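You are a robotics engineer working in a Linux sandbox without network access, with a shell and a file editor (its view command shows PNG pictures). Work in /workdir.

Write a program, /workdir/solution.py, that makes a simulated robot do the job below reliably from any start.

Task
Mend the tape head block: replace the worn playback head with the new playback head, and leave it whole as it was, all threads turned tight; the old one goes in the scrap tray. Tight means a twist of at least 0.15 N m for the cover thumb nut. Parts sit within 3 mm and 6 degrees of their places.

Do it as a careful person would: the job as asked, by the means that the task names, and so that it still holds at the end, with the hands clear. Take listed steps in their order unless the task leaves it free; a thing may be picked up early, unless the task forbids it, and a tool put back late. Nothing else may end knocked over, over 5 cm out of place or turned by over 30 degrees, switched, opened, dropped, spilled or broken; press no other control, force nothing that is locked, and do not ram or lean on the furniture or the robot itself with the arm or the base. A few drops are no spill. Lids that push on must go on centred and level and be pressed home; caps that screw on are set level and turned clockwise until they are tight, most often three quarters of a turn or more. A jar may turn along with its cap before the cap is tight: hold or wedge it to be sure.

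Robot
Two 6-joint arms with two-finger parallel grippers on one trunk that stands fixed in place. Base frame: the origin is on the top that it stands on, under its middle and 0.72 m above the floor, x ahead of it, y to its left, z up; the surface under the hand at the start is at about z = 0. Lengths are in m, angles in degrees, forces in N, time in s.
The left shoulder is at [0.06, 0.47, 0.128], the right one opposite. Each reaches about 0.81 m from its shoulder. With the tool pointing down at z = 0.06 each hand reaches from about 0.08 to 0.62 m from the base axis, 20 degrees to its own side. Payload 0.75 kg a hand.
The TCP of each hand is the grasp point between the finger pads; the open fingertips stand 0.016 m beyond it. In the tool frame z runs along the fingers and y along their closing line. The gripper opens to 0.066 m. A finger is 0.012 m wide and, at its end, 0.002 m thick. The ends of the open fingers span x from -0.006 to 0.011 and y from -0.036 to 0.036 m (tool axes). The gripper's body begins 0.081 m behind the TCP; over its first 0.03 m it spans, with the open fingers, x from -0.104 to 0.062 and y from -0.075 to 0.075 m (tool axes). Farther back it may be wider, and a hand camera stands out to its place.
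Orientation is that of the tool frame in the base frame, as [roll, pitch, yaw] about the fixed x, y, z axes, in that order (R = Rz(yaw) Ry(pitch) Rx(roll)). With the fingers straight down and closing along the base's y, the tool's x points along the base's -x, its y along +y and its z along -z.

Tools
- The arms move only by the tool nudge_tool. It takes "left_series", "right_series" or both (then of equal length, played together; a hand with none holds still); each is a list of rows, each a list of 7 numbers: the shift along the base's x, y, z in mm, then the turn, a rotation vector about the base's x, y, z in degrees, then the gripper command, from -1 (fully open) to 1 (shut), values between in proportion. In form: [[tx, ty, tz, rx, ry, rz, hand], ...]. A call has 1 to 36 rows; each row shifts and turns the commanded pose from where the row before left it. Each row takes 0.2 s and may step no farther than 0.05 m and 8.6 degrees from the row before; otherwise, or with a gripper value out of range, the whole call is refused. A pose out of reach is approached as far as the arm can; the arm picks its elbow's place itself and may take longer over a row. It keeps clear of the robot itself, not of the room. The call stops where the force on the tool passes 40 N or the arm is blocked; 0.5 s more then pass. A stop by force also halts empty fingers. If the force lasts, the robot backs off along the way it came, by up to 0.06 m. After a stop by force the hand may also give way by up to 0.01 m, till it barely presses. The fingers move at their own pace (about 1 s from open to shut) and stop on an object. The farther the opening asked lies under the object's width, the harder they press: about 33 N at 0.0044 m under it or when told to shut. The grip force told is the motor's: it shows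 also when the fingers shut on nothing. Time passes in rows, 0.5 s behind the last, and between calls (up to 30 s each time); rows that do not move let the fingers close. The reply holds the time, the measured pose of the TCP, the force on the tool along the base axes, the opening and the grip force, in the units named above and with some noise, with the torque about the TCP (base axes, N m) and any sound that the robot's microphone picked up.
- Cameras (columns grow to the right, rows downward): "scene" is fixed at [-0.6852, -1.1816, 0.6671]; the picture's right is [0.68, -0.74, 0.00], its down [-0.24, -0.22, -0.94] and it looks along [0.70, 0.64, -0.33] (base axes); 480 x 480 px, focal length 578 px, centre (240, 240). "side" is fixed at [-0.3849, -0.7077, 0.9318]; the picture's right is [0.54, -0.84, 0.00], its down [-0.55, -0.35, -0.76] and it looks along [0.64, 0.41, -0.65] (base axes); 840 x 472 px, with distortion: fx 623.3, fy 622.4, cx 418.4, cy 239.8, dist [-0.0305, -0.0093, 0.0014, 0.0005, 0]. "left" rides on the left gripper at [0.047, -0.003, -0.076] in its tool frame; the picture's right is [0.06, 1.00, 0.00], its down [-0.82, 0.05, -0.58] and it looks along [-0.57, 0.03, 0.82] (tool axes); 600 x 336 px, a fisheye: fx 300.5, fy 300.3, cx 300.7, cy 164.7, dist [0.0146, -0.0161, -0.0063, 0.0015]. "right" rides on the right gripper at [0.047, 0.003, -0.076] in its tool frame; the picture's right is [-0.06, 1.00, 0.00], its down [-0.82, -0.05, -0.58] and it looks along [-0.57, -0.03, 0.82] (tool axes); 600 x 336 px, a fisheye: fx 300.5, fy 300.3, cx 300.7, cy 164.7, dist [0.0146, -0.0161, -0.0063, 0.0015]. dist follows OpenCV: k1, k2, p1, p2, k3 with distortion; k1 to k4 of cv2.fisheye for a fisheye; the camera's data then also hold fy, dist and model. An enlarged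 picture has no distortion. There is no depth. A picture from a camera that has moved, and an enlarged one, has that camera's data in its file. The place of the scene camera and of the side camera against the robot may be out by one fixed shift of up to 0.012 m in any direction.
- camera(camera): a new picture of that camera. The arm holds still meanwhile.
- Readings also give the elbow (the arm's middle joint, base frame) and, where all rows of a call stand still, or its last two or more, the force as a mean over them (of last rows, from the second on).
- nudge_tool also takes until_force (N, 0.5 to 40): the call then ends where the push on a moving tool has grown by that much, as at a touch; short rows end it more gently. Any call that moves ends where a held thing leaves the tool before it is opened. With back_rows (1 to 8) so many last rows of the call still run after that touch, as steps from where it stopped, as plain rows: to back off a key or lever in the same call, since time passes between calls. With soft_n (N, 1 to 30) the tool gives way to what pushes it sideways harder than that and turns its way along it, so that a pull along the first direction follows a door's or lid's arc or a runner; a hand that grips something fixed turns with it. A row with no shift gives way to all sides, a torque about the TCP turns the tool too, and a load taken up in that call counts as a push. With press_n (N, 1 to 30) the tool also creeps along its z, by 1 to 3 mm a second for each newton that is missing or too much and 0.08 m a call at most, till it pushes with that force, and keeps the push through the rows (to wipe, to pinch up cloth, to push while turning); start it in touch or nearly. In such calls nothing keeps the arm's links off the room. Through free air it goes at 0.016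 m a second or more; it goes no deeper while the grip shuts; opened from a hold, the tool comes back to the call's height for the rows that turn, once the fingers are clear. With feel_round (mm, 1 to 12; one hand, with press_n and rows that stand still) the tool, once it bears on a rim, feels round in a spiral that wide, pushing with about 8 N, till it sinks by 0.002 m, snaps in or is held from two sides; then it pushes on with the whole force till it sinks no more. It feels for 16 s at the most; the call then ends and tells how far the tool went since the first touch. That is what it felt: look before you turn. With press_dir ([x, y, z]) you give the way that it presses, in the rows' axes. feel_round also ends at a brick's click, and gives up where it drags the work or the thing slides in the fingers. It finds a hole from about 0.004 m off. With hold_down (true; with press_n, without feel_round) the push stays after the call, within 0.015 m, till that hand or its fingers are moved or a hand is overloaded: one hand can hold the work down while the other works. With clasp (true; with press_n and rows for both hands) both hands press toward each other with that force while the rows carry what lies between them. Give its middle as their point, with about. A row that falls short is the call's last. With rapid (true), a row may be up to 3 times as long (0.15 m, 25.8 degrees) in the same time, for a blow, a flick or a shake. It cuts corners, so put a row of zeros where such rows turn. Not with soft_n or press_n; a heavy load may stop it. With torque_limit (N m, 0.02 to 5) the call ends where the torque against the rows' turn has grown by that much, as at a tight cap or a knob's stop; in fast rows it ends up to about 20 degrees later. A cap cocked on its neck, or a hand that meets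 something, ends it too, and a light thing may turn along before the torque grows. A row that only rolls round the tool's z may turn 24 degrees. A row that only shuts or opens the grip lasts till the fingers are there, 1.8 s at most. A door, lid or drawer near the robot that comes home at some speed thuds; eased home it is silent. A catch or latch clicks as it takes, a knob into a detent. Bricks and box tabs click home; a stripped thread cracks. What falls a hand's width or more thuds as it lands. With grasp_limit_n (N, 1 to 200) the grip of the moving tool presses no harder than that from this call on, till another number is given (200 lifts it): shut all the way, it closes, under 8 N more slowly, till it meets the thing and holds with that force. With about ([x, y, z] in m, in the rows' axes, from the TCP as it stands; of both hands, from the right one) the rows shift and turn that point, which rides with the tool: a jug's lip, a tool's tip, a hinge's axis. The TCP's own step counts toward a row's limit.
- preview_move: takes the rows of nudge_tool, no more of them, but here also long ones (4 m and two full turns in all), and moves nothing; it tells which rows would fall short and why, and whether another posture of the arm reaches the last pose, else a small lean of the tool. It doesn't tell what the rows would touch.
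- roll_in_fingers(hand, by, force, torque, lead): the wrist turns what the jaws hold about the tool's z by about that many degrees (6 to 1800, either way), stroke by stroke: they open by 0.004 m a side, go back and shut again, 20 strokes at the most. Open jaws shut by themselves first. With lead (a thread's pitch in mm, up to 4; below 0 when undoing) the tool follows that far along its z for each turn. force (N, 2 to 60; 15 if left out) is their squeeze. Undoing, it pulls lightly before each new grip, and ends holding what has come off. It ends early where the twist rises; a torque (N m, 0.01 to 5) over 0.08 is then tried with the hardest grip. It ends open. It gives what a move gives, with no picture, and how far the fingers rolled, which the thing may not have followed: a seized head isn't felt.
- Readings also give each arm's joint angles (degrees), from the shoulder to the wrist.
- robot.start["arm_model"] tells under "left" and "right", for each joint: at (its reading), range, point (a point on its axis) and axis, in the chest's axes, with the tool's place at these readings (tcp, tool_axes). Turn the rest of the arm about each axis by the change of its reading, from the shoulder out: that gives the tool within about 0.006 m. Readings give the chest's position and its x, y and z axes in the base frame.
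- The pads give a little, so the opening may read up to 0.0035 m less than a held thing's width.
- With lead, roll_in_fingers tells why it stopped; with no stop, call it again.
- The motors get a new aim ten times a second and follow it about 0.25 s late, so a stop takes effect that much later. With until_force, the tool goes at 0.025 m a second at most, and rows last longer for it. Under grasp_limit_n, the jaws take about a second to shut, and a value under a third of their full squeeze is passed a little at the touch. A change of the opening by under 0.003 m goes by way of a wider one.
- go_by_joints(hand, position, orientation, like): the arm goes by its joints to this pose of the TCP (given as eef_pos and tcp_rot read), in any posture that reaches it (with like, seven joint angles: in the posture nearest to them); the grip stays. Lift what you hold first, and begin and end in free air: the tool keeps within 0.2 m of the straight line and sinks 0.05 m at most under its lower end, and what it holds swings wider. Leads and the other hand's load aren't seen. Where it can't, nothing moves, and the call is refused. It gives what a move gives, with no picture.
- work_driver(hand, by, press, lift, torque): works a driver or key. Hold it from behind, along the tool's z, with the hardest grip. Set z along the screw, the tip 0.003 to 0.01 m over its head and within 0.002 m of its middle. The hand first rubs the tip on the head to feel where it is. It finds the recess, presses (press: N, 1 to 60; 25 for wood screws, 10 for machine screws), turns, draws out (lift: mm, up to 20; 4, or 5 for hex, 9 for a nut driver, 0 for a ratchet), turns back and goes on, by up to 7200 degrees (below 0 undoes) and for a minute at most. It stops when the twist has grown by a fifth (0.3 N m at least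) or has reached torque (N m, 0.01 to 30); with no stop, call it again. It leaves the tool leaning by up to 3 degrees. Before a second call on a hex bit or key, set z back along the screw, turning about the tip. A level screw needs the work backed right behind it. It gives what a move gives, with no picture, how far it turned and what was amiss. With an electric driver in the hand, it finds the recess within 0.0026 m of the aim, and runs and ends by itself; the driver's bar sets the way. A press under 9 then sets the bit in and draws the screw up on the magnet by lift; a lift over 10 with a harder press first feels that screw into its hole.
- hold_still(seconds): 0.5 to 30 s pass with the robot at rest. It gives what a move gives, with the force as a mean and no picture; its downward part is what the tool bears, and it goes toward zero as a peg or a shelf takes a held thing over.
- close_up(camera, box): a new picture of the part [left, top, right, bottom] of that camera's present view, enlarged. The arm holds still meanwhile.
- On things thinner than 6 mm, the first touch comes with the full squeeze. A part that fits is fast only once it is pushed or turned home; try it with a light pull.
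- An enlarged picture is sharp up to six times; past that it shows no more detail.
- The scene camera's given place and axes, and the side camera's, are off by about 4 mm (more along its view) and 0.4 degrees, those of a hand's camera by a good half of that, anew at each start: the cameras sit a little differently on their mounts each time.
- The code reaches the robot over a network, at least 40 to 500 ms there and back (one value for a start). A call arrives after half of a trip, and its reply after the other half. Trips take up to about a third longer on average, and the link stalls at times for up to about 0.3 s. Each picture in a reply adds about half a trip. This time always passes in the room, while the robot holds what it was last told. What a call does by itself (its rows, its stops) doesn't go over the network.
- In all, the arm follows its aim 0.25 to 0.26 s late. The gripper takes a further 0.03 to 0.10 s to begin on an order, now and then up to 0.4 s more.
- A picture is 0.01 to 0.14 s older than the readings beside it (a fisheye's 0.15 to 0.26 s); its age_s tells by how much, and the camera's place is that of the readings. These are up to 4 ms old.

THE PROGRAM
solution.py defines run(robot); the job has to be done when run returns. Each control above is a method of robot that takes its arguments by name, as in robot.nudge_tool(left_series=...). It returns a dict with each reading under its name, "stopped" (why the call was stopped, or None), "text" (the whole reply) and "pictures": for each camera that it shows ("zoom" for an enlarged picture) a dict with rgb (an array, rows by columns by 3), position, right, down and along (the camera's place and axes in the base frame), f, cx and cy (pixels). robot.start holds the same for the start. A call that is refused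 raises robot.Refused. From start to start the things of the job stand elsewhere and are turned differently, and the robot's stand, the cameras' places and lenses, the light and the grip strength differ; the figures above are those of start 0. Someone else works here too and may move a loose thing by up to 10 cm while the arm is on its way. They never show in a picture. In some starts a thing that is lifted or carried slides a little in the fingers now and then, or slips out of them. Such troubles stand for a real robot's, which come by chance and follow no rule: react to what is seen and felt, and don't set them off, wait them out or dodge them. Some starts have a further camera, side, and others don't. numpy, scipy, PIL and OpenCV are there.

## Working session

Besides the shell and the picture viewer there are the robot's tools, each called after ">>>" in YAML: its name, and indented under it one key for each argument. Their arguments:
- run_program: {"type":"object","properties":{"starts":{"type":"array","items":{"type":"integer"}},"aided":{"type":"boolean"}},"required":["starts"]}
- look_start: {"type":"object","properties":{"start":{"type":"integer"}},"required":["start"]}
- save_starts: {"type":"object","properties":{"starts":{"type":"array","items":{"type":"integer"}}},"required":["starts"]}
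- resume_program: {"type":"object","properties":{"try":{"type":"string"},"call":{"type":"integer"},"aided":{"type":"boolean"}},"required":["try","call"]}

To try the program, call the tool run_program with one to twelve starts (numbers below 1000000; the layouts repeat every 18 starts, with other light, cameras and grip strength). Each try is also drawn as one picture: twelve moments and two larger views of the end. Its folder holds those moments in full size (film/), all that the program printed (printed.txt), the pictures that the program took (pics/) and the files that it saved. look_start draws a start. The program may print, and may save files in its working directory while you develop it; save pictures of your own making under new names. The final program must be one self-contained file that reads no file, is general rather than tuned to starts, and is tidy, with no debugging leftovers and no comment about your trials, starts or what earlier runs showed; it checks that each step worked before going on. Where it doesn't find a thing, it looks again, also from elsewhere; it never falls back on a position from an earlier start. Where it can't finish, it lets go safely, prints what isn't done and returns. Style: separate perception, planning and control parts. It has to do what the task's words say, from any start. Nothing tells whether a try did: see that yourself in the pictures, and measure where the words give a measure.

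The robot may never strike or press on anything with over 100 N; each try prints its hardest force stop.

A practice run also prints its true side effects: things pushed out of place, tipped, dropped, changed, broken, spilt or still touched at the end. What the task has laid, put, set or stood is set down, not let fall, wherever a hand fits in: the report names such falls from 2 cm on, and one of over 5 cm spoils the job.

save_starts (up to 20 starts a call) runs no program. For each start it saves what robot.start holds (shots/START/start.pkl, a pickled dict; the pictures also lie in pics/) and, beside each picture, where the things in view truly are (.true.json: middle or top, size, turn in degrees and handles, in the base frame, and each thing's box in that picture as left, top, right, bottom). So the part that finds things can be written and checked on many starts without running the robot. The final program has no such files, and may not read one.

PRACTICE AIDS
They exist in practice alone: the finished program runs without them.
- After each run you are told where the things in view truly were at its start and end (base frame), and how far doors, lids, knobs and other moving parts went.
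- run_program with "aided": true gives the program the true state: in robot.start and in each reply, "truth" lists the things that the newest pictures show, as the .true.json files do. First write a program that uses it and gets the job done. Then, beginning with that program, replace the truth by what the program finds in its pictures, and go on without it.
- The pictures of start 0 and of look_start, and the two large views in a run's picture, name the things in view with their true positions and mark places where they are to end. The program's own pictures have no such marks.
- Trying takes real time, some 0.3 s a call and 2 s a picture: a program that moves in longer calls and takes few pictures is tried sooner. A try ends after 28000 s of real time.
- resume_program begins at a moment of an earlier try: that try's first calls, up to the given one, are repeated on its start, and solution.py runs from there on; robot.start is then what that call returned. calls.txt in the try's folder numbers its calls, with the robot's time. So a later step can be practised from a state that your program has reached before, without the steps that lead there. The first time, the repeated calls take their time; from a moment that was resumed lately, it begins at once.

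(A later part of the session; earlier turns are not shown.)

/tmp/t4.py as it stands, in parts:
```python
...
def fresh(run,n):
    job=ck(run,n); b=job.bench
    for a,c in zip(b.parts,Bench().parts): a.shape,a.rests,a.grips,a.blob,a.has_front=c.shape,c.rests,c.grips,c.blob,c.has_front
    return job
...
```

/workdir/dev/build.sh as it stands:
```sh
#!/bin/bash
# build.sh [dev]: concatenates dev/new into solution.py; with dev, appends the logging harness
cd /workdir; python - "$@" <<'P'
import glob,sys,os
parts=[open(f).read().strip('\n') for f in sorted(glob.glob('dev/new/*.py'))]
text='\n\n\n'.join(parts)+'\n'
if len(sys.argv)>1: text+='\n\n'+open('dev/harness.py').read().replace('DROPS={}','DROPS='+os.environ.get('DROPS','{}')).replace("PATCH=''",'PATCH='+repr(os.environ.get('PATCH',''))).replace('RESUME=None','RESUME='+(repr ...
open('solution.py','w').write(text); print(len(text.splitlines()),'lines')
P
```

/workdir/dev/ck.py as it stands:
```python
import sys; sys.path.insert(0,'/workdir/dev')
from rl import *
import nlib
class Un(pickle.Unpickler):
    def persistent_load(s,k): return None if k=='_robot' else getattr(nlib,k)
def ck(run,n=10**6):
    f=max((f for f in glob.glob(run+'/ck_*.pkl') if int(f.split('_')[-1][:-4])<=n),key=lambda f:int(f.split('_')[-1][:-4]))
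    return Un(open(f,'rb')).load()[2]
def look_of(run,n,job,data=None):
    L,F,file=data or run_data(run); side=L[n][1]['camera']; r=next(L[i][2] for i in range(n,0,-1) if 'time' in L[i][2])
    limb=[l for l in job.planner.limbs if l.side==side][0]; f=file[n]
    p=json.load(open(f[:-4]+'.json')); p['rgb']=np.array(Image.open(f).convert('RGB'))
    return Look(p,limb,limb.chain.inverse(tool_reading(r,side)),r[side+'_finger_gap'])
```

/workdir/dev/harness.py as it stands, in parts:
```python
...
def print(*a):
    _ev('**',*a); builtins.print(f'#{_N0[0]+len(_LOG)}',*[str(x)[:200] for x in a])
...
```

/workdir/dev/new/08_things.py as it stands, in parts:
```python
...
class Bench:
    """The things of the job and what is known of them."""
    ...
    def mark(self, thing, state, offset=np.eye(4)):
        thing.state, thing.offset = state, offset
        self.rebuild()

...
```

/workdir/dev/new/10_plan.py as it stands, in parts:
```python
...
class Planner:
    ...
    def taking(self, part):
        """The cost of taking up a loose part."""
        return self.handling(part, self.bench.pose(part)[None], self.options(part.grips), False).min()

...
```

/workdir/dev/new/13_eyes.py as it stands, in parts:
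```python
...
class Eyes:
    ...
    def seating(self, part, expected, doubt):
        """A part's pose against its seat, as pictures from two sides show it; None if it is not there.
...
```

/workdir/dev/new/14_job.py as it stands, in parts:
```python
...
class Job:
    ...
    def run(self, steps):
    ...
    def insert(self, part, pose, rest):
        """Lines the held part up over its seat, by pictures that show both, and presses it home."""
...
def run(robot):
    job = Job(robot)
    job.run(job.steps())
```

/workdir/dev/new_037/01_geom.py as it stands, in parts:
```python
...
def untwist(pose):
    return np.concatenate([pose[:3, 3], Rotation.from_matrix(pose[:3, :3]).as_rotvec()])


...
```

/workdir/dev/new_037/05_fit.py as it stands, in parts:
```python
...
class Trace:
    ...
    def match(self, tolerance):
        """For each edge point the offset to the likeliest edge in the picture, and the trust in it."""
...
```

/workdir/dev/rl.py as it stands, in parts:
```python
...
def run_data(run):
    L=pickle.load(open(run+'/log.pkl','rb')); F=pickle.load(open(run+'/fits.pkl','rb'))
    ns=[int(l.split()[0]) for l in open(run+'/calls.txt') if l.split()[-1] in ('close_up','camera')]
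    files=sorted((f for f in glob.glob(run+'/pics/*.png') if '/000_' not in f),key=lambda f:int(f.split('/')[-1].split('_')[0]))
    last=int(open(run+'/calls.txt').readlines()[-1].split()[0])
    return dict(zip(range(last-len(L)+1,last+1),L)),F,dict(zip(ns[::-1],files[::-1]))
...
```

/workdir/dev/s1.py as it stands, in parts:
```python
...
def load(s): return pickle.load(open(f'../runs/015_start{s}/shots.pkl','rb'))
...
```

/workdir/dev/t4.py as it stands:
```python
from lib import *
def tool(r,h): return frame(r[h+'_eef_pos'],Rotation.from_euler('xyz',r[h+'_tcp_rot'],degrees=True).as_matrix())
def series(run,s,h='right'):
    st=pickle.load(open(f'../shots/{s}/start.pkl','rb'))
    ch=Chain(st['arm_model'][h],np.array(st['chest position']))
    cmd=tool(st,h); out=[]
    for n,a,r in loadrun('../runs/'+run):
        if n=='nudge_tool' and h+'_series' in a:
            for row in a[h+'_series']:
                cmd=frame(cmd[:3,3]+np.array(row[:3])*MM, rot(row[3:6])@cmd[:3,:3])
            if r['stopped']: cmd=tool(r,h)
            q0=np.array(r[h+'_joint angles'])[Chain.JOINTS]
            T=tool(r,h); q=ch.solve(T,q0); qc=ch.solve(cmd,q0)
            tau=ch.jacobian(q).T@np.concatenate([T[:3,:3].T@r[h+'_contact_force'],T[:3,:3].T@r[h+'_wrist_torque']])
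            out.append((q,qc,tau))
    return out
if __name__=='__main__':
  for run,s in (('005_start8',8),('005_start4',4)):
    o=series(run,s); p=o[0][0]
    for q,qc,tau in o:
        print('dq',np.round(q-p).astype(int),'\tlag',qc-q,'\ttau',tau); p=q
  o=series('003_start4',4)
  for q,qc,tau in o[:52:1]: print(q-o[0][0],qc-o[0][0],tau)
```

```bash
cd /workdir; cat dev/new/06_kin.py dev/new/07_world.py dev/new/09_terrain.py; cat dev/ev.sh dev/vf.py dev/vz.py dev/sub.py
```

```text
# ======================================================================================================================
# Perception: where the arms and the things are
# ======================================================================================================================

def tool_reading(reply, side):
    return frame(reply[side + '_eef_pos'], Rotation.from_euler('xyz', reply[side + '_tcp_rot'], True).as_matrix())


class Chain:
    """The kinematics of an arm with a waist, a shoulder, an elbow and a wrist whose three axes meet."""
    AXES = np.eye(3)[[2, 1, 1, 2, 1, 2]]

    def __init__(self, model, chest):
        rest, self.limits, points, axes = (np.delete(model[key], 2, 0) for key in ('at', 'range', 'point', 'axis'))
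        self.shoulder = points[1] + chest
        self.upper, self.fore, self.hand = np.linalg.norm(np.diff([*points[[1, 2, 4]], model['tcp']], axis=0), axis=1)
        upper = points[2] - points[1]
        self.crook = np.degrees(np.arctan2(upper @ np.cross(axes[1], UP), upper[2])) - rest[1]
        self.links = np.outer([0, self.upper, self.fore, 0, 0, self.hand], UP)
        self.links[1] = rot((0, self.crook, 0)) @ self.links[1]

    def joints(self, angles):
        """The tool's pose, and a point on each joint's axis and its direction."""
        point, turned, points, axes = self.shoulder, np.eye(3), [], []
        for axis, angle, link in zip(self.AXES, angles, self.links):
            points.append(point)
            axes.append(turned @ axis)
            turned = turned @ rot(axis * angle)
            point = point + turned @ link
        return frame(point, turned), np.array(points), np.array(axes)

    def forward(self, angles):
        return self.joints(angles)[0]

    def jacobian(self, angles):
        """The tool's step, in its own frame, for a radian of each joint."""
        tool, points, axes = self.joints(angles)
        return np.hstack([np.cross(axes, tool[:3, 3] - points) @ tool[:3, :3], axes @ tool[:3, :3]]).T

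    def wrist(self, poses):
        """The middle of the wrist, from the shoulder."""
        return poses[..., :3, 3] - self.hand * poses[..., :3, 2] - self.shoulder

    def span(self, bend):
        """The distance from shoulder to wrist with the elbow bent that far."""
        return np.sqrt(self.upper ** 2 + self.fore ** 2 + 2 * self.upper * self.fore * np.cos(np.radians(bend)))

    def inverse(self, poses):
        """The joint angles, elbow up, of one pose or many; the arm is stretched toward a pose out of reach."""
        x, y, z = np.moveaxis(self.wrist(poses), -1, 0)
        waist = np.arctan2(y, x)
        cosine = (x * x + y * y + z * z - self.upper ** 2 - self.fore ** 2) / (2 * self.upper * self.fore)
        bend = np.arccos(np.clip(cosine, -1, 1))
        upper = np.arctan2(np.hypot(x, y), z) - np.arctan2(np.sin(bend), self.upper / self.fore + np.cos(bend))
        rows = [poses[..., k, :3] for k in range(3)]
        for angle, (a, b) in ((waist, (0, 1)), (upper + bend, (2, 0))):
            cos, sin = np.cos(angle)[..., None], np.sin(angle)[..., None]
            rows[a], rows[b] = cos * rows[a] + sin * rows[b], cos * rows[b] - sin * rows[a]
        wrist = (np.arctan2(rows[1][..., 2], rows[0][..., 2]), np.arccos(np.clip(rows[2][..., 2], -1, 1)),
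                 np.arctan2(rows[2][..., 1], -rows[2][..., 0]))
        return np.degrees(np.stack([waist, upper, bend, *wrist], -1)) + [0, -self.crook, self.crook, 0, 0, 0]

    def forearm(self, poses):
        """Points along the middle of the forearm for each of many poses."""
        waist, lean = np.radians(self.inverse(poses)[:, :2] + [0, self.crook]).T
        elbow = np.column_stack([np.sin(lean) * np.cos(waist), np.sin(lean) * np.sin(waist), np.cos(lean)])
        return self.shoulder + np.linspace(self.upper * elbow, self.wrist(poses), 9, axis=1)

    def leeway(self, angles):
        """How far each joint is from the end of its range, a straight elbow or wrist counting as an end."""
        lows = np.maximum(self.limits[:, 0], [-180, -180, self.crook + 3, -180, 3, -180])
        return np.minimum(angles - lows, self.limits[:, 1] - angles)
class World:
    """A Kalman filter over the errors of the arms and cameras and the poses of the things."""

    def __init__(self):
        self.values, self.slots = {}, {}
        self.covariance = np.zeros((0, 0))

    def __getitem__(self, name):
        return self.values[name]

    def declare(self, name, value, covariance):
        """Takes in a pose or a vector, forgetting what was known of it."""
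        if name not in self.slots:
            self.slots[name] = slice(len(self.covariance), len(self.covariance) + len(covariance))
            self.covariance = np.pad(self.covariance, (0, len(covariance)))
        slot = self.slots[name]
        self.values[name] = value
        self.covariance[slot, :] = self.covariance[:, slot] = 0
        self.covariance[slot, slot] = covariance

    def loosen(self, name, covariance):
        self.covariance[self.slots[name], self.slots[name]] += covariance

    def _matrix(self, slopes):
        matrix = np.zeros((6, len(self.covariance)))
        for name, slope in slopes.items():
            matrix[:, self.slots[name]] += slope
        return matrix

    def expect(self, model):
        """The pose that the model of a measurement predicts, and its covariance."""
        pose, slopes = model(self.values)
        matrix = self._matrix(slopes)
        return pose, matrix @ self.covariance @ matrix.T

    def learn(self, model, fit):
        """Takes in a measured pose."""
        values, change = self.values, np.zeros(len(self.covariance))
        noise = fit.covariance + spread(0.1, 0.03)
        for _ in range(3):
            pose, slopes = model(values)
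            matrix = self._matrix(slopes)
            gain = np.linalg.solve(matrix @ self.covariance @ matrix.T + noise, matrix @ self.covariance).T
            change = gain @ (untwist(inv(pose) @ fit.pose) + matrix @ change)
            values = {name: value @ twist(change[self.slots[name]]) if value.ndim == 2
                      else value + change[self.slots[name]] for name, value in self.values.items()}
        rest = np.eye(len(change)) - gain @ matrix
        self.values, self.covariance = values, rest @ self.covariance @ rest.T + gain @ noise @ gain.T


class Limb:
    """Where an arm and its camera truly are, given what the motors read."""

    def __init__(self, side, start, world):
        self.side, self.world = side, world
        self.chain = Chain(start['arm_model'][side], np.array(start['chest position']))
        self.joints, self.mount = side + ' joints', side + ' mount'
        self.table_colour, self.learnt_at = None, None
        mount = inv(tool_reading(start, side)) @ View(start['pictures'][side]).pose_as_read
        world.declare(self.mount, mount, spread(2.2, 0.25))
        world.declare(self.joints, np.zeros(8), np.diag(np.radians([2, 2, 2, 2, 2, 2, 4, 4]) ** 2))

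    def levers(self, angles):
        """The lever of the hand's weight about each joint."""
        tool, points, axes = self.chain.joints(angles)
        return np.sum(np.cross(tool[:3, 3] - 0.09 * tool[:3, 2] - points, -UP) * axes, 1)

    def error_slopes(self, angles):
        """How each joint's error grows with its offset and with the give of shoulder and elbow under weight."""
        return np.hstack([np.eye(6), np.diag(self.levers(angles))[:, 1:3]])

    def true_angles(self, angles, values=None):
        return angles + np.degrees(self.error_slopes(angles) @ (values or self.world.values)[self.joints])

    def readings_for(self, true):
        """What the motors read when the joints truly stand at these angles."""
        angles = true
        for _ in range(3):
            angles = angles + true - self.true_angles(angles)
        return angles

    def tool(self, angles):
        return self.chain.forward(self.true_angles(angles))

    def moved_to(self, angles):
        """Trusts the joints' errors less, the farther the joints have gone since these were last measured."""
        if self.learnt_at is not None:
            travel = np.append(np.abs(angles - self.learnt_at), [0, 0])
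            self.world.loosen(self.joints, np.diag(np.radians(0.008) ** 2 * travel))
        self.learnt_at = angles

    def sight_of(self, name, angles):
        """The model of a thing's pose in the camera's frame."""
        def model(values):
            true = self.true_angles(angles, values)
            in_tool = inv(self.chain.forward(true)) @ values[name]
            in_camera = inv(values[self.mount]) @ in_tool
            joints = -adjoint(inv(in_tool)) @ self.chain.jacobian(true) @ self.error_slopes(angles)
            return in_camera, {name: np.eye(6), self.mount: -adjoint(inv(in_camera)), self.joints: joints}
        return model

    def sight_of_held(self, name):
        """The same for a thing whose pose is kept in the tool's frame."""
        def model(values):
            in_camera = inv(values[self.mount]) @ values[name]
            return in_camera, {name: np.eye(6), self.mount: -adjoint(inv(in_camera))}
        return model

    def sight_of_fingers(self, values):
        return inv(values[self.mount]), {self.mount: -adjoint(values[self.mount])}


class Look(View):
    """A picture from a hand's camera, with the readings of its arm."""

    def __init__(self, picture, limb, angles, gap):
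        super().__init__(picture)
        self.limb, self.angles, self.gap = limb, angles, gap
        self.block_fingers(inv(limb.world[limb.mount]), gap)

    @property
    def camera(self):
        return self.limb.tool(self.angles) @ self.limb.world[self.limb.mount]

    def colour(self, name):
        return self.likeness(name, self.limb.table_colour)

    def at(self, image, points):
        """The image's values at a grid of points in the room, and which of these points the picture shows."""
        pixels = self.project(apply(inv(self.camera), points))
        return sample(image, pixels), self.shows(pixels)

    def colour_share(self, thing, pose):
        """How much of a thing's coloured faces has its colour here, with the thing at a pose in the camera's frame."""
        points, areas = thing.shape.paint_seen_from(inv(pose)[:3, 3])
        pixels = self.project(apply(pose, points))[None]
        areas = areas * self.shows(pixels)[0]
        return sample(self.colour(thing.colour), pixels)[0] @ areas / areas.sum() if areas.any() else 0.0


def crossing(looks, points):
    """The place nearest to the rays through a point in each camera's frame."""
    rays = [unit(look.camera[:3, :3] @ point) for look, point in zip(looks, points)]
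    across = [np.eye(3) - np.outer(ray, ray) for ray in rays]
    return np.linalg.solve(sum(across), sum(matrix @ look.camera[:3, 3] for matrix, look in zip(across, looks)))


def commonest_colour(looks):
    """The chroma and brightness that fill most of the working area in these pictures: those of the table."""
    area = plane_grid(np.arange(0.1, 0.4, 0.01), np.arange(-0.35, 0.35, 0.01), 0.0)
    samples = [look.at(np.dstack([look.chroma, look.light]), area) for look in looks]
    colours = np.vstack([values[shown] for values, shown in samples])
    near = np.linalg.norm((colours - np.median(colours, 0))[:, :2], axis=1) < 0.08
    return np.median(colours[near] if near.any() else colours, 0)
class Terrain:
    """Maps of the table top: where it is bare, and how high things may stand on it."""
    CELL = 4 * MM
    TALL = 0.27  # the height allowed for a bright thing that is not known
    ORIGIN = np.array([-0.24, -0.8])
    POINTS = plane_grid(ORIGIN[0] + CELL * np.arange(270), ORIGIN[1] + CELL * np.arange(401), 0.0)

    def __init__(self, bench, shoulders):
        self.bench = bench
        self.robot = np.where(self.distance_to((0, 0)) < 0.04, 1.0, 0.0)
        for shoulder in shoulders:
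            self.robot[self.distance_to(shoulder) < 0.06] = 0.2
        self.bare, self.explained = np.zeros((2, *self.robot.shape), bool)
        self.ceiling, self.to_wall = np.zeros(self.robot.shape), np.ones(self.robot.shape)

    def distance_to(self, point):
        return np.linalg.norm(self.POINTS[..., :2] - point[:2], axis=2)

    def distances(self, mask):
        """How far each cell lies from the nearest one in the mask."""
        return ndimage.distance_transform_edt(~mask) * self.CELL

    def closed(self, mask, radius):
        """The mask with the gaps filled that a disc of this radius does not fit into."""
        return self.distances(self.distances(mask) > radius) > radius

    def cells(self, points):
        """The indices of the cells under the points."""
        return tuple(np.clip(np.rint((points[..., k] - self.ORIGIN[k]) / self.CELL), 0, size - 1).astype(np.int32)
                     for k, size in enumerate(self.robot.shape))

    def chart(self, looks):
        """Sorts the cells by their colours into bare table, flat things, dark surroundings and what may be tall."""
        table, low, bright, seen = np.zeros((4, *self.robot.shape), bool)
        for look in looks:
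            layers = [look.colour('table'), look.colour('red') + look.colour('wood'),
                      look.light / np.float32(1.4 * look.limb.table_colour[2])]
            values, shown = look.at(np.dstack(layers), self.POINTS)
            seen |= shown
            for mask, value in zip((table, low, bright), np.moveaxis(values, 2, 0)):
                mask |= ndimage.binary_opening(shown & (value > 0.5), np.ones((3, 3)))
        patches, _ = ndimage.label(ndimage.binary_opening(table, np.ones((5, 5))))
        self.bare = patches == 1 + np.bincount(patches.ravel(), minlength=2)[1:].argmax()
        low = ndimage.binary_fill_holes(self.distances(low) < 0.01)
        tall = self.closed(bright & ~self.bare & ~low | ~seen & (self.POINTS[..., 0] > 0.3), 0.05)
        self.ceiling = np.select([self.bare, low, tall], [0.0, 0.02, self.TALL], 0.08)
        self._find_walls()

    def _find_walls(self):
        """Takes each broad patch that may be tall for a wall."""
        tall = ndimage.binary_fill_holes(self.ceiling >= self.TALL) & ~self.explained
        walls = tall & (self.distances(self.distances(~tall) > 0.035) < 0.055)
        self.to_wall = self.distances(walls) - self.distances(~walls)

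    def clearance(self, points):
        """How far the points lie from the walls; below zero inside them."""
        return np.maximum(self.to_wall[self.cells(points)], points[..., 2] - self.TALL)

    def relief(self, things):
        """The heights of some things whose places are known."""
        heights = np.zeros(self.robot.shape)
        for thing in things:
            for *_, corners in thing.shape.solids:
                corners = apply(self.bench.pose(thing), corners)
                outline = cv2.convexHull(np.column_stack(self.cells(corners)[::-1]))
                heights = np.maximum(heights, cv2.fillConvexPoly(0 * heights, outline, corners[:, 2].max()))
        return heights

    def explain(self, thing):
        """Puts down to a thing that has been found whatever the pictures showed around it."""
        self.explained |= self.distances(self.relief([thing]) > 0) < 0.015 + thing.size[2] / 2
        self._find_walls()

    def occupy(self, point):
        """Notes that something lies here."""
        self.bare &= self.distance_to(point) > 0.03

    def known(self, without=()):
        """The heights of the things of the job."""
        return self.relief([thing for thing in self.bench.standing() if thing not in without])

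    def feared(self):
        """The heights of all else, taking it to rise steeply from its rim."""
        depth = self.distances(self.bare | self.explained)
        return np.minimum(self.ceiling, 0.02 + 4 * depth) * (depth > 0)

    def skyline(self):
        """The heights that a moving hand has to stay above."""
        heights = np.maximum.reduce([self.known(), self.feared(), self.TALL * (self.to_wall < 0.015)])
        return np.maximum(ndimage.maximum_filter(heights, 7), 0.02)

    def room(self, without=()):
        """How far each cell lies from anything that is not bare table."""
        return self.distances(~self.bare | (self.robot + self.known(without) > 0))

    def leads(self, thing, looks):
        """The places, likeliest first, where the pictures show a patch of the thing's size, at best of its colour."""
        points = self.POINTS + UP * thing.size[2] * 0.7
        allowed = (self.distances(self.closed(self.bare, 0.09)) < 0.015) & (self.known([thing]) < 0.02)
        allowed = allowed * (self.distances(self.robot > 0) > 0.055)
        if thing is not self.bench.block:
            allowed = allowed * ramp(self.to_wall, 0.01, 0.05)
        size = np.sqrt(thing.size[0] * thing.size[1]) / self.CELL
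        scores = np.zeros(self.robot.shape)
        for look in looks:
            likeness = 0.2 * look.colour(None) * (1 - look.colour('wood')) + 0.8 * look.colour(thing.colour)
            likeness, shown = look.at(cv2.GaussianBlur(likeness, (0, 0), 1.5), points)
            inner, outer = (ndimage.gaussian_filter(likeness * shown, size * share) for share in (0.25, 0.8))
            scores = np.maximum(scores, (inner - 2 * outer) * allowed)
        peaks = (scores == ndimage.maximum_filter(scores, int(size) + 15)) & (scores > 0.02)
        return points[peaks][np.argsort(-scores[peaks])]
#!/bin/bash
# ev.sh run from to [width]
awk -v a=$2 -v b=$3 '{n=substr($1,2)+0; if (n>=a && n<=b) print}' /workdir/runs/$1/events.txt | sed 's/  */ /g;s/\[ /[/g;s/-0\. /0 /g;s/-0\.\]/0]/g' | cut -c1-${4:-200}
# vf.py run_folder out.png [scale] n[:k[,k]][@l,t,r,b] ... : draws the fits made on the pictures of these calls
import sys,pickle,glob,cv2,numpy as np
from PIL import Image
run,out=sys.argv[1:3]; scale=float(sys.argv[3]); F=pickle.load(open(run+'/fits.pkl','rb')); ims=[]
cols=[(0,255,0),(255,255,0),(0,255,255),(255,0,255),(255,128,0),(80,80,255)]
ns=[int(l.split()[0]) for l in open(run+'/calls.txt') if l.split()[-1] in ('close_up','camera')]
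files=sorted((f for f in glob.glob(run+'/pics/*.png') if '/000_' not in f),key=lambda f:int(f.split('/')[-1].split('_')[0]))
if len(ns)!=len(files): print('calls',len(ns),'files',len(files))
file=dict(zip(ns[::-1],files[::-1]))
for a in sys.argv[4:]:
    box=None
    if '@' in a: a,b=a.split('@'); box=[int(x) for x in b.split(',')]
    n,*ks=a.split(':'); n=int(n)
    f=[file[n]]
    im=np.array(Image.open(f[0]).convert('RGB')); box=box or [0,0,im.shape[1],im.shape[0]]
    im=cv2.resize(im[box[1]:box[3],box[0]:box[2]],None,fx=scale,fy=scale,interpolation=cv2.INTER_CUBIC)
    fs=[x for x in F if x[1]==n]
    print(n,[(i,x[2],round(x[5],2)) for i,x in enumerate(fs)])
    if ks: fs=[fs[int(k)] for k in ks[0].split(',') if k]
    for i,x in enumerate(fs):
        if len(x)>6:
            for p in x[7]:
                q=((p-box[:2]+0.5)*scale-0.5)*16; cv2.circle(im,(int(q[0]),int(q[1])),12,cols[i%6],-1,cv2.LINE_AA,4)
    cv2.putText(im,str(n),(4,16),0,0.55,(255,0,0),2); ims.append(im)
H=max(i.shape[0] for i in ims);W=max(i.shape[1] for i in ims); c=min(len(ims),max(1,1700//W)); r=(len(ims)+c-1)//c
M=np.zeros((H*r,W*c,3),np.uint8)
for k,i in enumerate(ims): M[(k//c)*H:(k//c)*H+i.shape[0],(k%c)*W:(k%c)*W+i.shape[1]]=i
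Image.fromarray(M).save(out)
# vz.py out.png half scale run:call[:k] ... : crops round a fit, plain and with the fit drawn
import sys; sys.path.insert(0,'/workdir/dev')
from rl import *
out,half,scale=sys.argv[1],int(sys.argv[2]),float(sys.argv[3]); ims=[]; D={}
for a in sys.argv[4:]:
    run,n,*k=a.split(':'); n=int(n); L,F,file=D.setdefault(run,None) or run_data('/workdir/runs/'+run); D[run]=(L,F,file)
    fs=[x for x in F if x[1]==n and len(x[7])]
    if not fs: print("no fit",a); continue
    f=fs[int(k[0])] if k else max(fs,key=lambda x:x[5])
    im=np.pad(np.array(Image.open(file[n]).convert('RGB')),((half,half),(half,half),(0,0))); P=f[7]; c=np.rint(P.mean(0)).astype(int)
    im=cv2.resize(im[c[1]:c[1]+2*half,c[0]:c[0]+2*half],None,fx=scale,fy=scale,interpolation=cv2.INTER_CUBIC)
    im=(255*(im/255)**0.75).astype(np.uint8)
    for p in P:
        q=((p-c+half+0.5)*scale-0.5)*16; cv2.circle(im,(int(q[0]),int(q[1])),9,(255,0,0),-1,cv2.LINE_AA,4)
    cv2.putText(im,f'{run[4:]} {n} {f[5]:.2f}',(4,14),0,0.45,(255,255,0),1); ims.append(im)
tile(ims,out,max(1,1600//ims[0].shape[1]))
def sub(f,a,b):
    f='/workdir/dev/new/'+f if '/' not in f else f
    s=open(f).read(); assert s.count(a)==1,(f,a,s.count(a)); open(f,'w').write(s.replace(a,b))
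```

```bash
cd /workdir; grep -h -n "seating \(hum shield\|new head\)" runs/037_*/events.txt | head -5 | cut -c1-200; cat > /tmp/t5.py <<'E'
import sys,re; sys.path.insert(0,'/workdir/dev'); sys.path.insert(0,'/tmp')
from t4 import *
from multiprocessing import Pool
def one(run):
    D=run_data(run); out=[]
    for l in open(run+'/events.txt'):
        m=re.match(r'#(\d+) t\d+ +seating (hum shield|new head|worn head) (.*)',l)
        if not m: continue
        n=int(m[1]); job=fresh(run,n-1); b=job.bench; part={p.name:p for p in b.parts}[m[2]]
        b.mark(part,'seated')
        looks=iter([look_of(run,k,job,D) for k in (n-2,n)]); job.eyes.look_at=lambda *a,**k: next(looks)
        ev=[]; s0=nlib.search
        def s(v,shape,*a,**k):
            f=s0(v,shape,*a,**k)
            if shape is part.shape: ev.append(f)
            return f
        nlib.search=s
        try: r=job.eyes.seating(part,np.eye(4),3)
        except Trouble as t: r=None
        nlib.search=s0
        E=[ev[i].evidence+ev[i+1].evidence for i in range(0,len(ev),2)]
        out.append(f"{run[-3:]} {n} {m[2]} {np.round(E,1)} sup {[round(f.support,2) for f in ev[:2]]} {r is not None and np.round(untwist(r)*[1000,1000,1000,57.3,57.3,57.3],1)}")
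    return out
if __name__=='__main__':
    for o in Pool(6).map(one,sorted(glob.glob('/workdir/runs/037_*'))): print('\n'.join(o))
E
nproc; python /tmp/t5.py
```

```text
272:#349 t831  seating new head 0.69/67[ 0.4 -0.3 -0.6][-0.1  0.2  0.1] [ 0.   0.   0.3 -0.2  0.   0.2]
289:#368 t868  seating hum shield 0.25/89[ 0.9 -0.1  0.6][-0.1  0.1  0.5] False
369:#474 t1108  seating hum shield 0.73/62[ 0.9 -0.4 -1.6][-0.1  0.   0.1] [ 0.  -0.2 -0.7  0.4 -0.2 -0.1]
284:#340 t786  seating new head 0.73/72[-0.7  0.  -1.5][-0.1 -0.2 -0.2] [-0.1  0.  -0.4  0.2 -0.3 -0.2]
328:#401 t901  seating hum shield 0.64/60[ 0.  -0.9 -2.9][-0.  0. -0.] [-0.2  0.3 -0.3 -0.2 -0.1  0.1]
2
235 349 new head [ 30.6  -1.  -10.1   5.4] sup [np.float64(0.68), np.float64(0.69)] [ 0.1  0.   0.4 -0.2  0.   0.2]
235 368 hum shield [-52.9 -59.7 -49.2 -53.9] sup [np.float64(0.17), np.float64(0.12)] False
235 474 hum shield [40.6 19.6 24.  19.2] sup [np.float64(0.69), np.float64(0.74)] [ 0.  -0.2 -0.7  0.3 -0.1 -0.1]
237 340 new head [29.   2.6 -1.3  7.1] sup [np.float64(0.67), np.float64(0.69)] [ 0.   0.   0.  -0.  -0.2 -0. ]
237 401 hum shield [37.  10.8 12.8 26. ] sup [np.float64(0.71), np.float64(0.65)] [-0.3  0.3 -0.4 -0.2 -0.2  0.1]
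238 292 new head [40.1  1.1 -8.9  5.6] sup [np.float64(0.71), np.float64(0.83)] [ 0.1  0.1  0.3  0.2 -0.1 -0.2]
238 416 hum shield [48.7 23.7 27.7 35.1] sup [np.float64(0.75), np.float64(0.77)] [-0.2  0.2 -0.1 -0.2 -0.6 -0. ]
239 330 new head [35.7  8.7 -5.4  4.9] sup [np.float64(0.75), np.float64(0.69)] [ 0.3 -0.   0.4 -0.   0.1 -0.1]
239 365 hum shield [39.8 21.  32.3 25.1] sup [np.float64(0.76), np.float64(0.67)] [ 0.4 -0.1 -0.5  0.1  0.   0.3]

243 378 new head [ 35.3   2.4 -10.6   5.9] sup [np.float64(0.67), np.float64(0.72)] [-0.1 -0.1 -0.6 -0.4 -0.2  0.3]
243 425 hum shield [42.7 44.2 16.  30.2] sup [np.float64(0.72), np.float64(0.83)] [ 0.  -0.1 -0.6  0.1  0.   0.1]
245 360 new head [ 35.1   3.7 -10.7   0.6] sup [np.float64(0.67), np.float64(0.77)] [ 0.1  0.   0.3 -0.1 -0.1 -0.2]
245 536 hum shield [41.1 22.  23.9 22.1] sup [np.float64(0.8), np.float64(0.64)] [-0.1  0.3 -0.5  0.1 -0.1  0. ]

247 346 new head [42.1 10.6  5.4 11. ] sup [np.float64(0.83), np.float64(0.81)] [ 0.  -0.1 -0.  -0.2 -0.1 -0.3]
247 378 hum shield [31.5 13.7 16.6 27.3] sup [np.float64(0.74), np.float64(0.61)] [-0.1  0.  -0.6 -0.1 -0.3 -0. ]
249 429 new head [35.9  5.3 -4.   9. ] sup [np.float64(0.74), np.float64(0.74)] [ 0.1 -0.   0.3 -0.3 -0.   0.1]
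249 519 hum shield [46.8 23.8 39.2 37.2] sup [np.float64(0.79), np.float64(0.71)] [-0.1  0.4 -0.5 -0.2 -0.3  0.1]
250 464 new head [28.5  1.3 -3.5  7.4] sup [np.float64(0.64), np.float64(0.71)] [-0.1  0.  -0.6  0.2 -0.2 -0.2]
250 510 hum shield [41.3 20.2 23.2 33.9] sup [np.float64(0.8), np.float64(0.67)] [ 0.   0.2  0.2  1.1 -0.2 -0.4]
251 303 new head [32.9  6.9 -8.4  4.9] sup [np.float64(0.72), np.float64(0.71)] [-0.2  0.1 -0.1 -0.  -0.1 -0.4]
251 340 hum shield [52.3 44.7 44.8 36.7] sup [np.float64(0.72), np.float64(0.92)] [-0.1  0.2  0.1 -0.2  0.2  0.4]
```

```bash
cd /workdir; dev/ev.sh 037_start243 376 428 170 | grep -v "settle\|swing"; ls runs/037_start243/ck_*; dev/ev.sh 037_start241 325 380 170 | grep -v "settle\|swing"; ls runs/037_start241/ck_*
```

```text
#376 t874 see head block l True 0.74/496[-0.4 -0.2 -0.3][0. -0.1 0 ] [318.7 -16.6 0.1] yaw32 up1.00
#378 t879 fits 0.67/81[-0.1 0. 0.3][-0.8 -0.3 0.6]
#378 t879 see head block l True 0.69/626[0.6 0.2 -0.1][0 0.1 0 ] [318.8 -16.3 0.1] yaw32 up1.00
#378 t879 seating new head 0.72/74[0.1 -0.3 -0.2][0.1 0 -0.3] [0. -0.2 -0.3 -0.6 -0.2 0.3]
#378 t879 STEP fit the hum shield cpu123
#384 t894 colour 0.11
#384 t894 colour 0.94
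#384 t894 colour 1.0
#384 t894 fits 0.52/116 0.52/116 0.66/166 0.57/175 0.52/116 0.59/175 0.55/176 0.52/116 0.77/132 0.65/140 0.53/116 0.77/132 0.66/140 0.94/51 0.72/126 0.66/128 0.94/51 0.69
#384 t894 see hum shield l True 0.92/92[-0.1 -0.8 2.4][0 -0.2 0 ] [193.6 353.1 -1. ] yaw150 up1.00
#384 t894 see hum shield l True 0.81/92[0.8 -0.7 -1.4][0.2 0.1 -0.2] [193.6 353. -1. ] yaw150 up1.00
#384 t894 examine hum shield [192.9 352.3 0. ] True [193.6 352.8 -0.5] yaw150 up1.00 cpu9
#384 t894 plan hum shield left final [359.6 9. 17.1] yaw32 up1.00 grip z [0. 0. -1.] q [-57. 45. 52. 0. 82. 1.] cpu1.9
#386 t908 see hum shield l True 0.77/67[-0.3 0.1 -2.3][0.1 0 0.2] [193.9 352.2 -0.4] yaw150 up1.00
#388 t910 see hum shield l True 0.69/86[0.2 -0.4 -1.6][-0.1 0. 0. ] [193.8 352.1 -0.4] yaw150 up1.00
#397 t925 closed hum shield 0.0284 33.2
#399 t927 see held l True 0.80/71[0.6 -0.8 -1.3][-0.5 0. 0.2] [2.3 0.4 39.1] yaw90 up-1.00
#399 t927 plan hum shield left final [359.6 8.9 17.1] yaw32 up1.00 grip z [0 0. -1.] q [-57. 46. 52. 0. 83. 1.] cpu0.3
#401 t934 see held l True 0.91/71[0.3 -0.1 -0.7][0. -0.1 -0.1] [2.5 0.6 39.2] yaw90 up-1.00
#401 t934 see head block l True 0.74/484[0.1 -0.4 0.3][0 -0.1 0.1] [318.9 -16.7 0.1] yaw32 up1.00
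#403 t937 see held l True 0.78/71[0.2 -0.1 -0.6][0.1 0. -0.1] [2.5 0.6 39.2] yaw90 up-1.00
#403 t937 see head block l True 0.71/375[-0.2 0.3 0.1][0. 0 0] [318.7 -16.6 0.1] yaw32 up1.00
#419 t963 descend 0 -0.5,0.3,37.8 -1.8,-0.1,35.0 -0.3,0.2,23.6 -1.5,0.6,17.3 -1.5,-0.7,13.3 -1.7,-0.2,8.9 -0.6,-0.0,-0.8 -0.7,0.1,-0.9 F [-3, -3, -3, -2, -3, 0, 2, -3]
#423 t969 see head block l True 0.69/498[0.1 0.1 -0.1][0.1 -0.1 0 ] [318.7 -16.6 0.1] yaw32 up1.00
#425 t974 fits 0.72/65[0.7 -0.8 -2.6][0. -0.1 0.2]
#425 t974 see head block l True 0.65/603[0.5 -0.2 0.1][0. 0.1 0 ] 0.65/603[0.5 -0.2 0.1][0. 0.1 0 ] [319. -16.6 0.1] yaw32 up1.00
#425 t974 seating hum shield 0.83/66[-0.9 -0.5 -1.4][0. 0.2 -0.1] [0. -0.1 -0.6 0.1 0. 0.1]
#425 t974 STEP fit the cover cpu139
#425 t974 plan cover right final [318.9 -16.6 58.1] yaw32 up1.00 grip z [0. 0. -1.] q [60. 37. 63. 0 80. 28.] cpu0.3
#428 t986 see cover r True 0.74/183[0.1 -1.4 0.4][0. 0.1 0.3] [193.7 -187.8 0. ] yaw120 up1.00
runs/037_start243/ck_102.pkl
runs/037_start243/ck_170.pkl
runs/037_start243/ck_208.pkl
runs/037_start243/ck_257.pkl
runs/037_start243/ck_283.pkl
runs/037_start243/ck_34.pkl
runs/037_start243/ck_378.pkl
runs/037_start243/ck_40.pkl
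runs/037_start243/ck_425.pkl
runs/037_start243/ck_46.pkl
runs/037_start243/ck_480.pkl
runs/037_start243/ck_561.pkl
#330 t915 colour 1.0
#330 t915 colour 1.0
#330 t915 colour 0.97
#330 t915 fits 0.38/99 0.63/68 0.70/76 0.36/78 0.40/72 0.39/76 0.34/76 0.42/78 0.37/76 0.38/73 0.47/63 0.45/85 0.34/75 0.27/77 0.26/69 0.21/71 0.27/76 0.35/76 0.26/77
#330 t915 see worn head r True 0.68/69[-1.9 -2.4 3.3][0. 0. -0.1] [264. 79.2 3.9] yaw-9 up1.00
#330 t915 see worn head l False 0.05/62[0. 0.1 0.4][0. 0. 0.1] 0.14/76[7.9 11.9 0.7][0 0 -9.5] [264. 79.2 3.9] yaw-9 up1.00
#330 t915 examine worn head [263.4 80.3 0. ] True [264. 79.2 3.9] yaw-9 up1.00 cpu8
#330 t915 STEP fit the new head cpu159
#330 t915 plan new head right final [382.7 -176.2 18.5] yaw-42 up1.00 grip z [0. 0. -1.] q [42. 23. 94. 0. 64. -6.] cpu0.3
#333 t931 see new head r True 0.70/61[-0.6 -0.1 -0.4][0. 0.1 -0.1] [340.3 -315.4 8.2] yaw34 up1.00
#335 t934 see new head r True 0.67/78[-0.5 0.4 -0.9][0 0. 0.1] [340.1 -315.4 8.2] yaw34 up1.00
#342 t948 closed new head 0.0213 33.2
#344 t950 see held r True 0.75/51[0. -0.2 -0.9][-0.4 0.2 -0.3] [3.8 0 32.4] yaw-90 up-1.00
#344 t950 plan new head right final [382.7 -176.1 18.5] yaw-42 up1.00 grip z [0. 0. -1.] q [42. 22. 94. 0. 64. -6.] cpu0.2
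#346 t955 ** Could not fit the new head yet: TEST DROP new head row 4 of 12 at [364.9 -248.1 58.6] yaw-7 up1.00.
#352 t969 examine new head [375.4 -183.5 16. ] False 0.22/55[0.2 0.3 1.8][-0.8 0.5 -0.4] False cpu1
#360 t993 colour 0.0
#360 t993 colour 0.0
#360 t993 colour 0.0
#360 t993 examine new head [304.4 -327.6 0. ] False 0.42/87 0.30/75 0.61/78 0.37/83 0.42/87 0.43/81 0.27/83 0.39/86 0.49/81 0.35/90 0.53/84 0.53/77 0.32/78 0.40/73 0.64/8
#368 t1022 colour 0.97
#368 t1022 colour 0.87
#368 t1022 colour 0.0
#368 t1022 fits 0.61/61 0.61/61 0.62/78 0.36/26 0.61/50 0.49/69 0.36/30 0.46/40 0.30/70 0.76/20 0.54/45 0.36/79 0.66/21 0.61/51 0.53/65 0.23/31
#368 t1022 see new head r True 0.60/61[-2.1 -0.3 0.3][-0.5 -0.2 0.1] [375.6 -270.4 10.5] yaw-170 up-0.02
#368 t1022 see new head r True 0.59/14[0.6 -0.9 -0.3][0. 0 0.3] [375.5 -270.4 10.5] yaw-177 up-0.02
#368 t1022 examine new head [393.4 -270.2 0. ] True [375.6 -270.4 11.4] yaw-176 up-0.02 cpu6
#368 t1022 ** Could not fit the new head yet: no arm can take the new head to its place.
#370 t1036 ** Could not fit the new head yet: no arm can take the new head to its place.
#372 t1045 ** Could not fit the new head yet: no arm can take the new head to its place.
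#374 t1054 ** Could not fit the new head yet: no arm can take the new head to its place.
#376 t1064 ** Could not fit the new head yet: no arm can take the new head to its place.
#378 t1073 ** Could not fit the new head yet: no arm can take the new head to its place.
#380 t1083 ** Could not fit the new head yet: no arm can take the new head to its place.
#380 t1083 ** Not done: fit the new head; fit the hum shield; fit the cover; tighten the first nut; tighten the second nut.
#380 t1083 STEP free the hands cpu232
#380 t1083 STEP clear the hands cpu232
runs/037_start241/ck_108.pkl
runs/037_start241/ck_199.pkl
runs/037_start241/ck_238.pkl
runs/037_start241/ck_278.pkl
runs/037_start241/ck_330.pkl
runs/037_start241/ck_35.pkl
runs/037_start241/ck_42.pkl
runs/037_start241/ck_49.pkl
```

```bash
cd /workdir; dev/ev.sh 037_start246 135 215 170 | grep -v "settle\|swing"; ls runs/037_start246/ck_*
```

```text
#135 t413 closed second nut 0.0203 32.5
#137 t415 see held r True 0.67/52[-0.1 0 -0.7][0.6 -1.1 0. ] [3.6 0 18.5] yaw30 up-1.00
#137 t415 plan second nut right final [84. -224. 0.] yaw-120 up1.00 grip z [0 0 -1.] q [84. -4. 139. 0. 44. -6.] cpu3.3
#139 t421 see held r True 0.60/53[-0.6 -0.2 -1.4][0.3 -0.5 0 ] [3.6 0 18.5] yaw30 up-1.00
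#145 t430 descend 0.0 -0.8,-0.0,8.6 -0.4,0.5,5.7 0.9,0.3,2.9 1.4,0.4,1.0 0.3,0.2,0.8 F [0, -1, -1, 5, 6]
#147 t434 STEP take off the cover cpu53
#147 t434 plan cover right final [480. -188. 0.] yaw-120 up1.00 grip z [0. 0. -1.] q [34. 37. 74. 0. 69. -26.] cpu0.6
#149 t437 see head block r True 0.77/336[0.6 0.4 -0.5][0 -0.1 0 ] [210.3 -97.7 0.1] yaw-138 up1.00
#151 t439 see head block r True 0.76/216[0.2 -0.4 0.1][0 0 0] [210. -97.6 0.1] yaw-138 up1.00
#154 t444 closed cover 0.0154 32.9
#156 t446 see held r True 0.75/111[0.3 0 0.5][0.1 -0.1 0.1] [4.1 0. 21.5] yaw-0 up-1.00
#156 t446 plan cover right final [480. -188. 0.] yaw-120 up1.00 grip z [0 0 -1.] q [34. 37. 74. 0. 69. -26.] cpu0.7
#158 t451 ** Could not take off the cover yet: TEST DROP cover row 1 of 10 at [299.9 -105.9 89.6] yaw-132 up1.00.
#162 t456 bycolour 0.67 [349.9 -91.2 0.4] [6.5 -53.8 -131.1]
#164 t460 bycolour 0.39 [353.4 -96.2 0.1] [-25.3 -55.2 -144.3]
#166 t468 bycolour 0.36 [374. -77.3 9.2] [-2.9 -2.8 -144.1]
#166 t468 aslant cover [299.9 -105.8 0. ] False 0.16/153 0.20/270 0.28/179 0.22/114 0.26/206 0.40/145 0.18/156 0.20/275 0.33/180 0.24/116 0.26/211 0.41/145 False False cp
#170 t478 bycolour 0.71 [273.8 -153.6 0.2] [32.5 -10. -149.9]
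#172 t484 bycolour 0.58 [273.7 -147.6 12.8] [8.8 0.7 33.4]
#174 t489 bycolour 0.57 [273.8 -147. 12.6] [-7.1 -2. -147.5]
#174 t489 fits 0.66/232 0.55/221 0.64/196 0.82/173 0.68/181 0.77/142 0.67/232 0.55/222 0.64/196 0.82/173 0.68/181 0.76/142
#174 t489 see cover r True 0.67/181[0.2 -0.7 1.4][0.5 -0.9 -0.5] [273.1 -147.3 18.8] yaw-147 up-0.99
#174 t489 see cover r True 0.76/142[0.4 0.7 0.5][0. 0. 0] [272.9 -147.1 18.7] yaw-147 up-0.99
#174 t489 aslant cover [269.9 -159.8 0. ] True [272.8 -147.1 19. ] yaw-147 up-0.99 [173.6 -1.1 -146.7] cpu6
#176 t496 see first nut r True 0.85/50[0.1 0.4 -1. ][0 0 0] [409.2 -115.6 0 ] yaw-150 up1.00
#176 t496 review first nut loose
#178 t501 see cover r True 0.81/126[0 0.2 -0.1][0. 0. 0.] [272.6 -146.9 19. ] yaw-147 up-0.99
#180 t503 see cover r True 0.78/70[-0.2 0.2 -0.1][0. 0 0] [272.5 -146.7 19. ] yaw-147 up-0.99
#188 t516 descend 0 0.3,1.7,14.9 -0.2,0.9,10.4 0.0,0.3,6.3 -0.5,-0.1,2.4 -1.5,-0.4,1.6 -1.9,-0.7,1.3 F [0, -1, 0, 5, 4, 3]
#191 t521 bycolour 0.72 [272.6 -149.6 14.9] [-37.7 0.6 -146.3]
#193 t527 bycolour 0.73 [274.1 -148.4 14.1] [-37.8 0.3 -146.4]
#195 t536 bycolour 0.63 [275.3 -147.7 13.4] [-35. -0.4 -146.4]
#195 t536 fits 0.58/260 0.65/261 0.71/193 0.66/204 0.80/197 0.86/181 0.58/260 0.65/261 0.71/194 0.69/202 0.80/197 0.86/180
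#195 t536 see cover r True 0.67/202[0.5 0.6 0.7][-0.5 -0.1 -0.1] [276.8 -151.6 18.5] yaw-146 up-0.76
#195 t536 see cover r True 0.68/198[0.4 -0.1 -0.5][0.2 -0.1 0.1] [276.6 -151.9 18.5] yaw-146 up-0.76
#195 t536 aslant cover [271.8 -146. 0. ] True [276.6 -152. 19. ] yaw-146 up-0.76 [139.2 -0.3 -146.3] cpu6
#197 t542 see new head r True 0.66/68[0.4 0.1 -0.8][0. 0 -0.1] [343.3 -270.5 -0.8] yaw-101 up1.00
#197 t542 review new head loose
#199 t545 see first nut r True 0.39/50[0 0 -1.1][0. 0 0.1] 0.37/51[0. -0.4 -0.7][0 0 1.4] [409.1 -115.3 -0.1] yaw-150 up1.00
#199 t545 review first nut loose
#201 t550 see cover r True 0.82/127[1.3 0.1 -0.8][0.1 0.2 -0.1] [276.4 -152.2 19. ] yaw-146 up-0.76
#203 t552 see cover r True 0.87/62[0.1 0.1 -0.3][0. 0 0.] [276.4 -152.3 19. ] yaw-146 up-0.76
#211 t565 descend 0 0.1,9.8,11.4 0.1,5.3,7.5 0.4,1.4,2.2 -0.9,0.2,1.0 -1.6,0.6,0.5 F [-1, -1, 4, 5, 3]
#214 t570 bycolour 0.68 [287.8 -128.3 12.6] [9.3 11.8 39. ]
runs/037_start246/ck_147.pkl
runs/037_start246/ck_34.pkl
runs/037_start246/ck_40.pkl
runs/037_start246/ck_47.pkl
runs/037_start246/ck_93.pkl
```

```bash
cd /workdir; cat > /tmp/t6.py <<'E'
import sys,re; sys.path.insert(0,'/workdir/dev'); sys.path.insert(0,'/tmp')
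from t4 import *
for run in sorted(glob.glob('/workdir/runs/03[137]_*')):
    o=[]
    for f in sorted(glob.glob(run+'/ck_*.pkl'),key=lambda f:int(f.split('_')[-1][:-4])):
        try: n,name,job=Un(open(f,'rb')).load()
        except Exception as e: o.append('x'); continue
        b=job.bench
        for a,c in zip(b.parts,Bench().parts): a.shape,a.rests,a.grips,a.blob,a.has_front=c.shape,c.rests,c.grips,c.blob,c.has_front
        for p in b.parts:
            if p.state=='loose' and (name in('fit the '+p.name,'tighten the '+p.name)):
                o.append('%s %.0f'%(p.name[:5],job.planner.taking(p)))
    print(run[-12:],int(run.split('start')[1])%18,o)
E
python /tmp/t6.py
```

```text
031_start198 0 ['new h 0', 'hum s 0', 'cover 0', 'first 1', 'secon 1']
031_start199 1 ['new h 0', 'hum s 0', 'cover 0', 'first 1', 'secon 1']
031_start201 3 ['new h 1', 'hum s 0', 'cover 0', 'first 1', 'secon 1']
031_start203 5 ['new h 0', 'hum s 0', 'cover 0', 'first 1', 'secon 1']
031_start205 7 ['new h 0', 'hum s 0', 'cover 1', 'first 1', 'secon 1']
031_start206 8 ['new h 0', 'hum s 0', 'cover 1', 'first 1', 'secon 1']
031_start207 9 ['new h 0', 'hum s 0', 'cover 0', 'first 1', 'secon 1']
031_start209 11 ['new h 1', 'hum s 4']
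031_start211 13 ['new h 0', 'hum s 0', 'cover 1', 'first 1', 'secon 1']
031_start213 15 []
031_start214 16 ['new h 0', 'hum s 0', 'cover 1', 'first 1', 'secon 1']
031_start215 17 ['new h 1', 'hum s 0', 'cover 0', 'first 1', 'secon 1']
033_start216 0 []
033_start217 1 []
033_start218 2 []
033_start220 4 []
033_start222 6 []
033_start224 8 []
033_start226 10 []
033_start227 11 []
033_start230 14 []
033_start231 15 []
037_start235 1 ['new h 0', 'hum s 0', 'cover 1', 'first 1']
037_start237 3 ['new h 1', 'hum s 0', 'cover 0', 'first 1', 'secon 1']
037_start238 4 ['new h 0', 'hum s 0', 'cover 0', 'first 1']
037_start239 5 ['new h 0', 'first 1', 'secon 1']
037_start241 7 ['new h 0']
037_start243 9 ['new h 0', 'cover 1', 'first 1', 'secon 1']
037_start245 11 ['new h 1', 'hum s 0', 'cover 1', 'first 1', 'secon 1']
037_start246 12 []
037_start247 13 ['new h 0', 'hum s 0', 'cover 1', 'first 1', 'secon 1']
037_start249 15 ['new h 11', 'first 1']
037_start250 16 ['new h 0', 'first 1', 'secon 1']
037_start251 17 ['new h 1', 'hum s 1', 'cover 1', 'first 1', 'secon 1']
```

```bash
cd /workdir; PATCH="_N0[0]=346; job.hands.arm=job.hands.arms[job.planner.limbs[1]]; [a.reset_aim() for a in job.hands.arms.values()]; b.lose(b.new,flat(0.3649,-0.2481,0.0586,-7)); job.hands.arm.retreat(raised(job.hands.arm.pose,0.03))" dev/build.sh dev /workdir/runs/037_start241/ck_330.pkl 1; sed -n 344,348p runs/037_start241/calls.txt | cut -c1-200
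```

```text
2547 lines
344 950.0 s close_up
345 953.1 s nudge_tool
346 954.6 s nudge_tool
347 955.9 s nudge_tool
348 958.1 s nudge_tool
```

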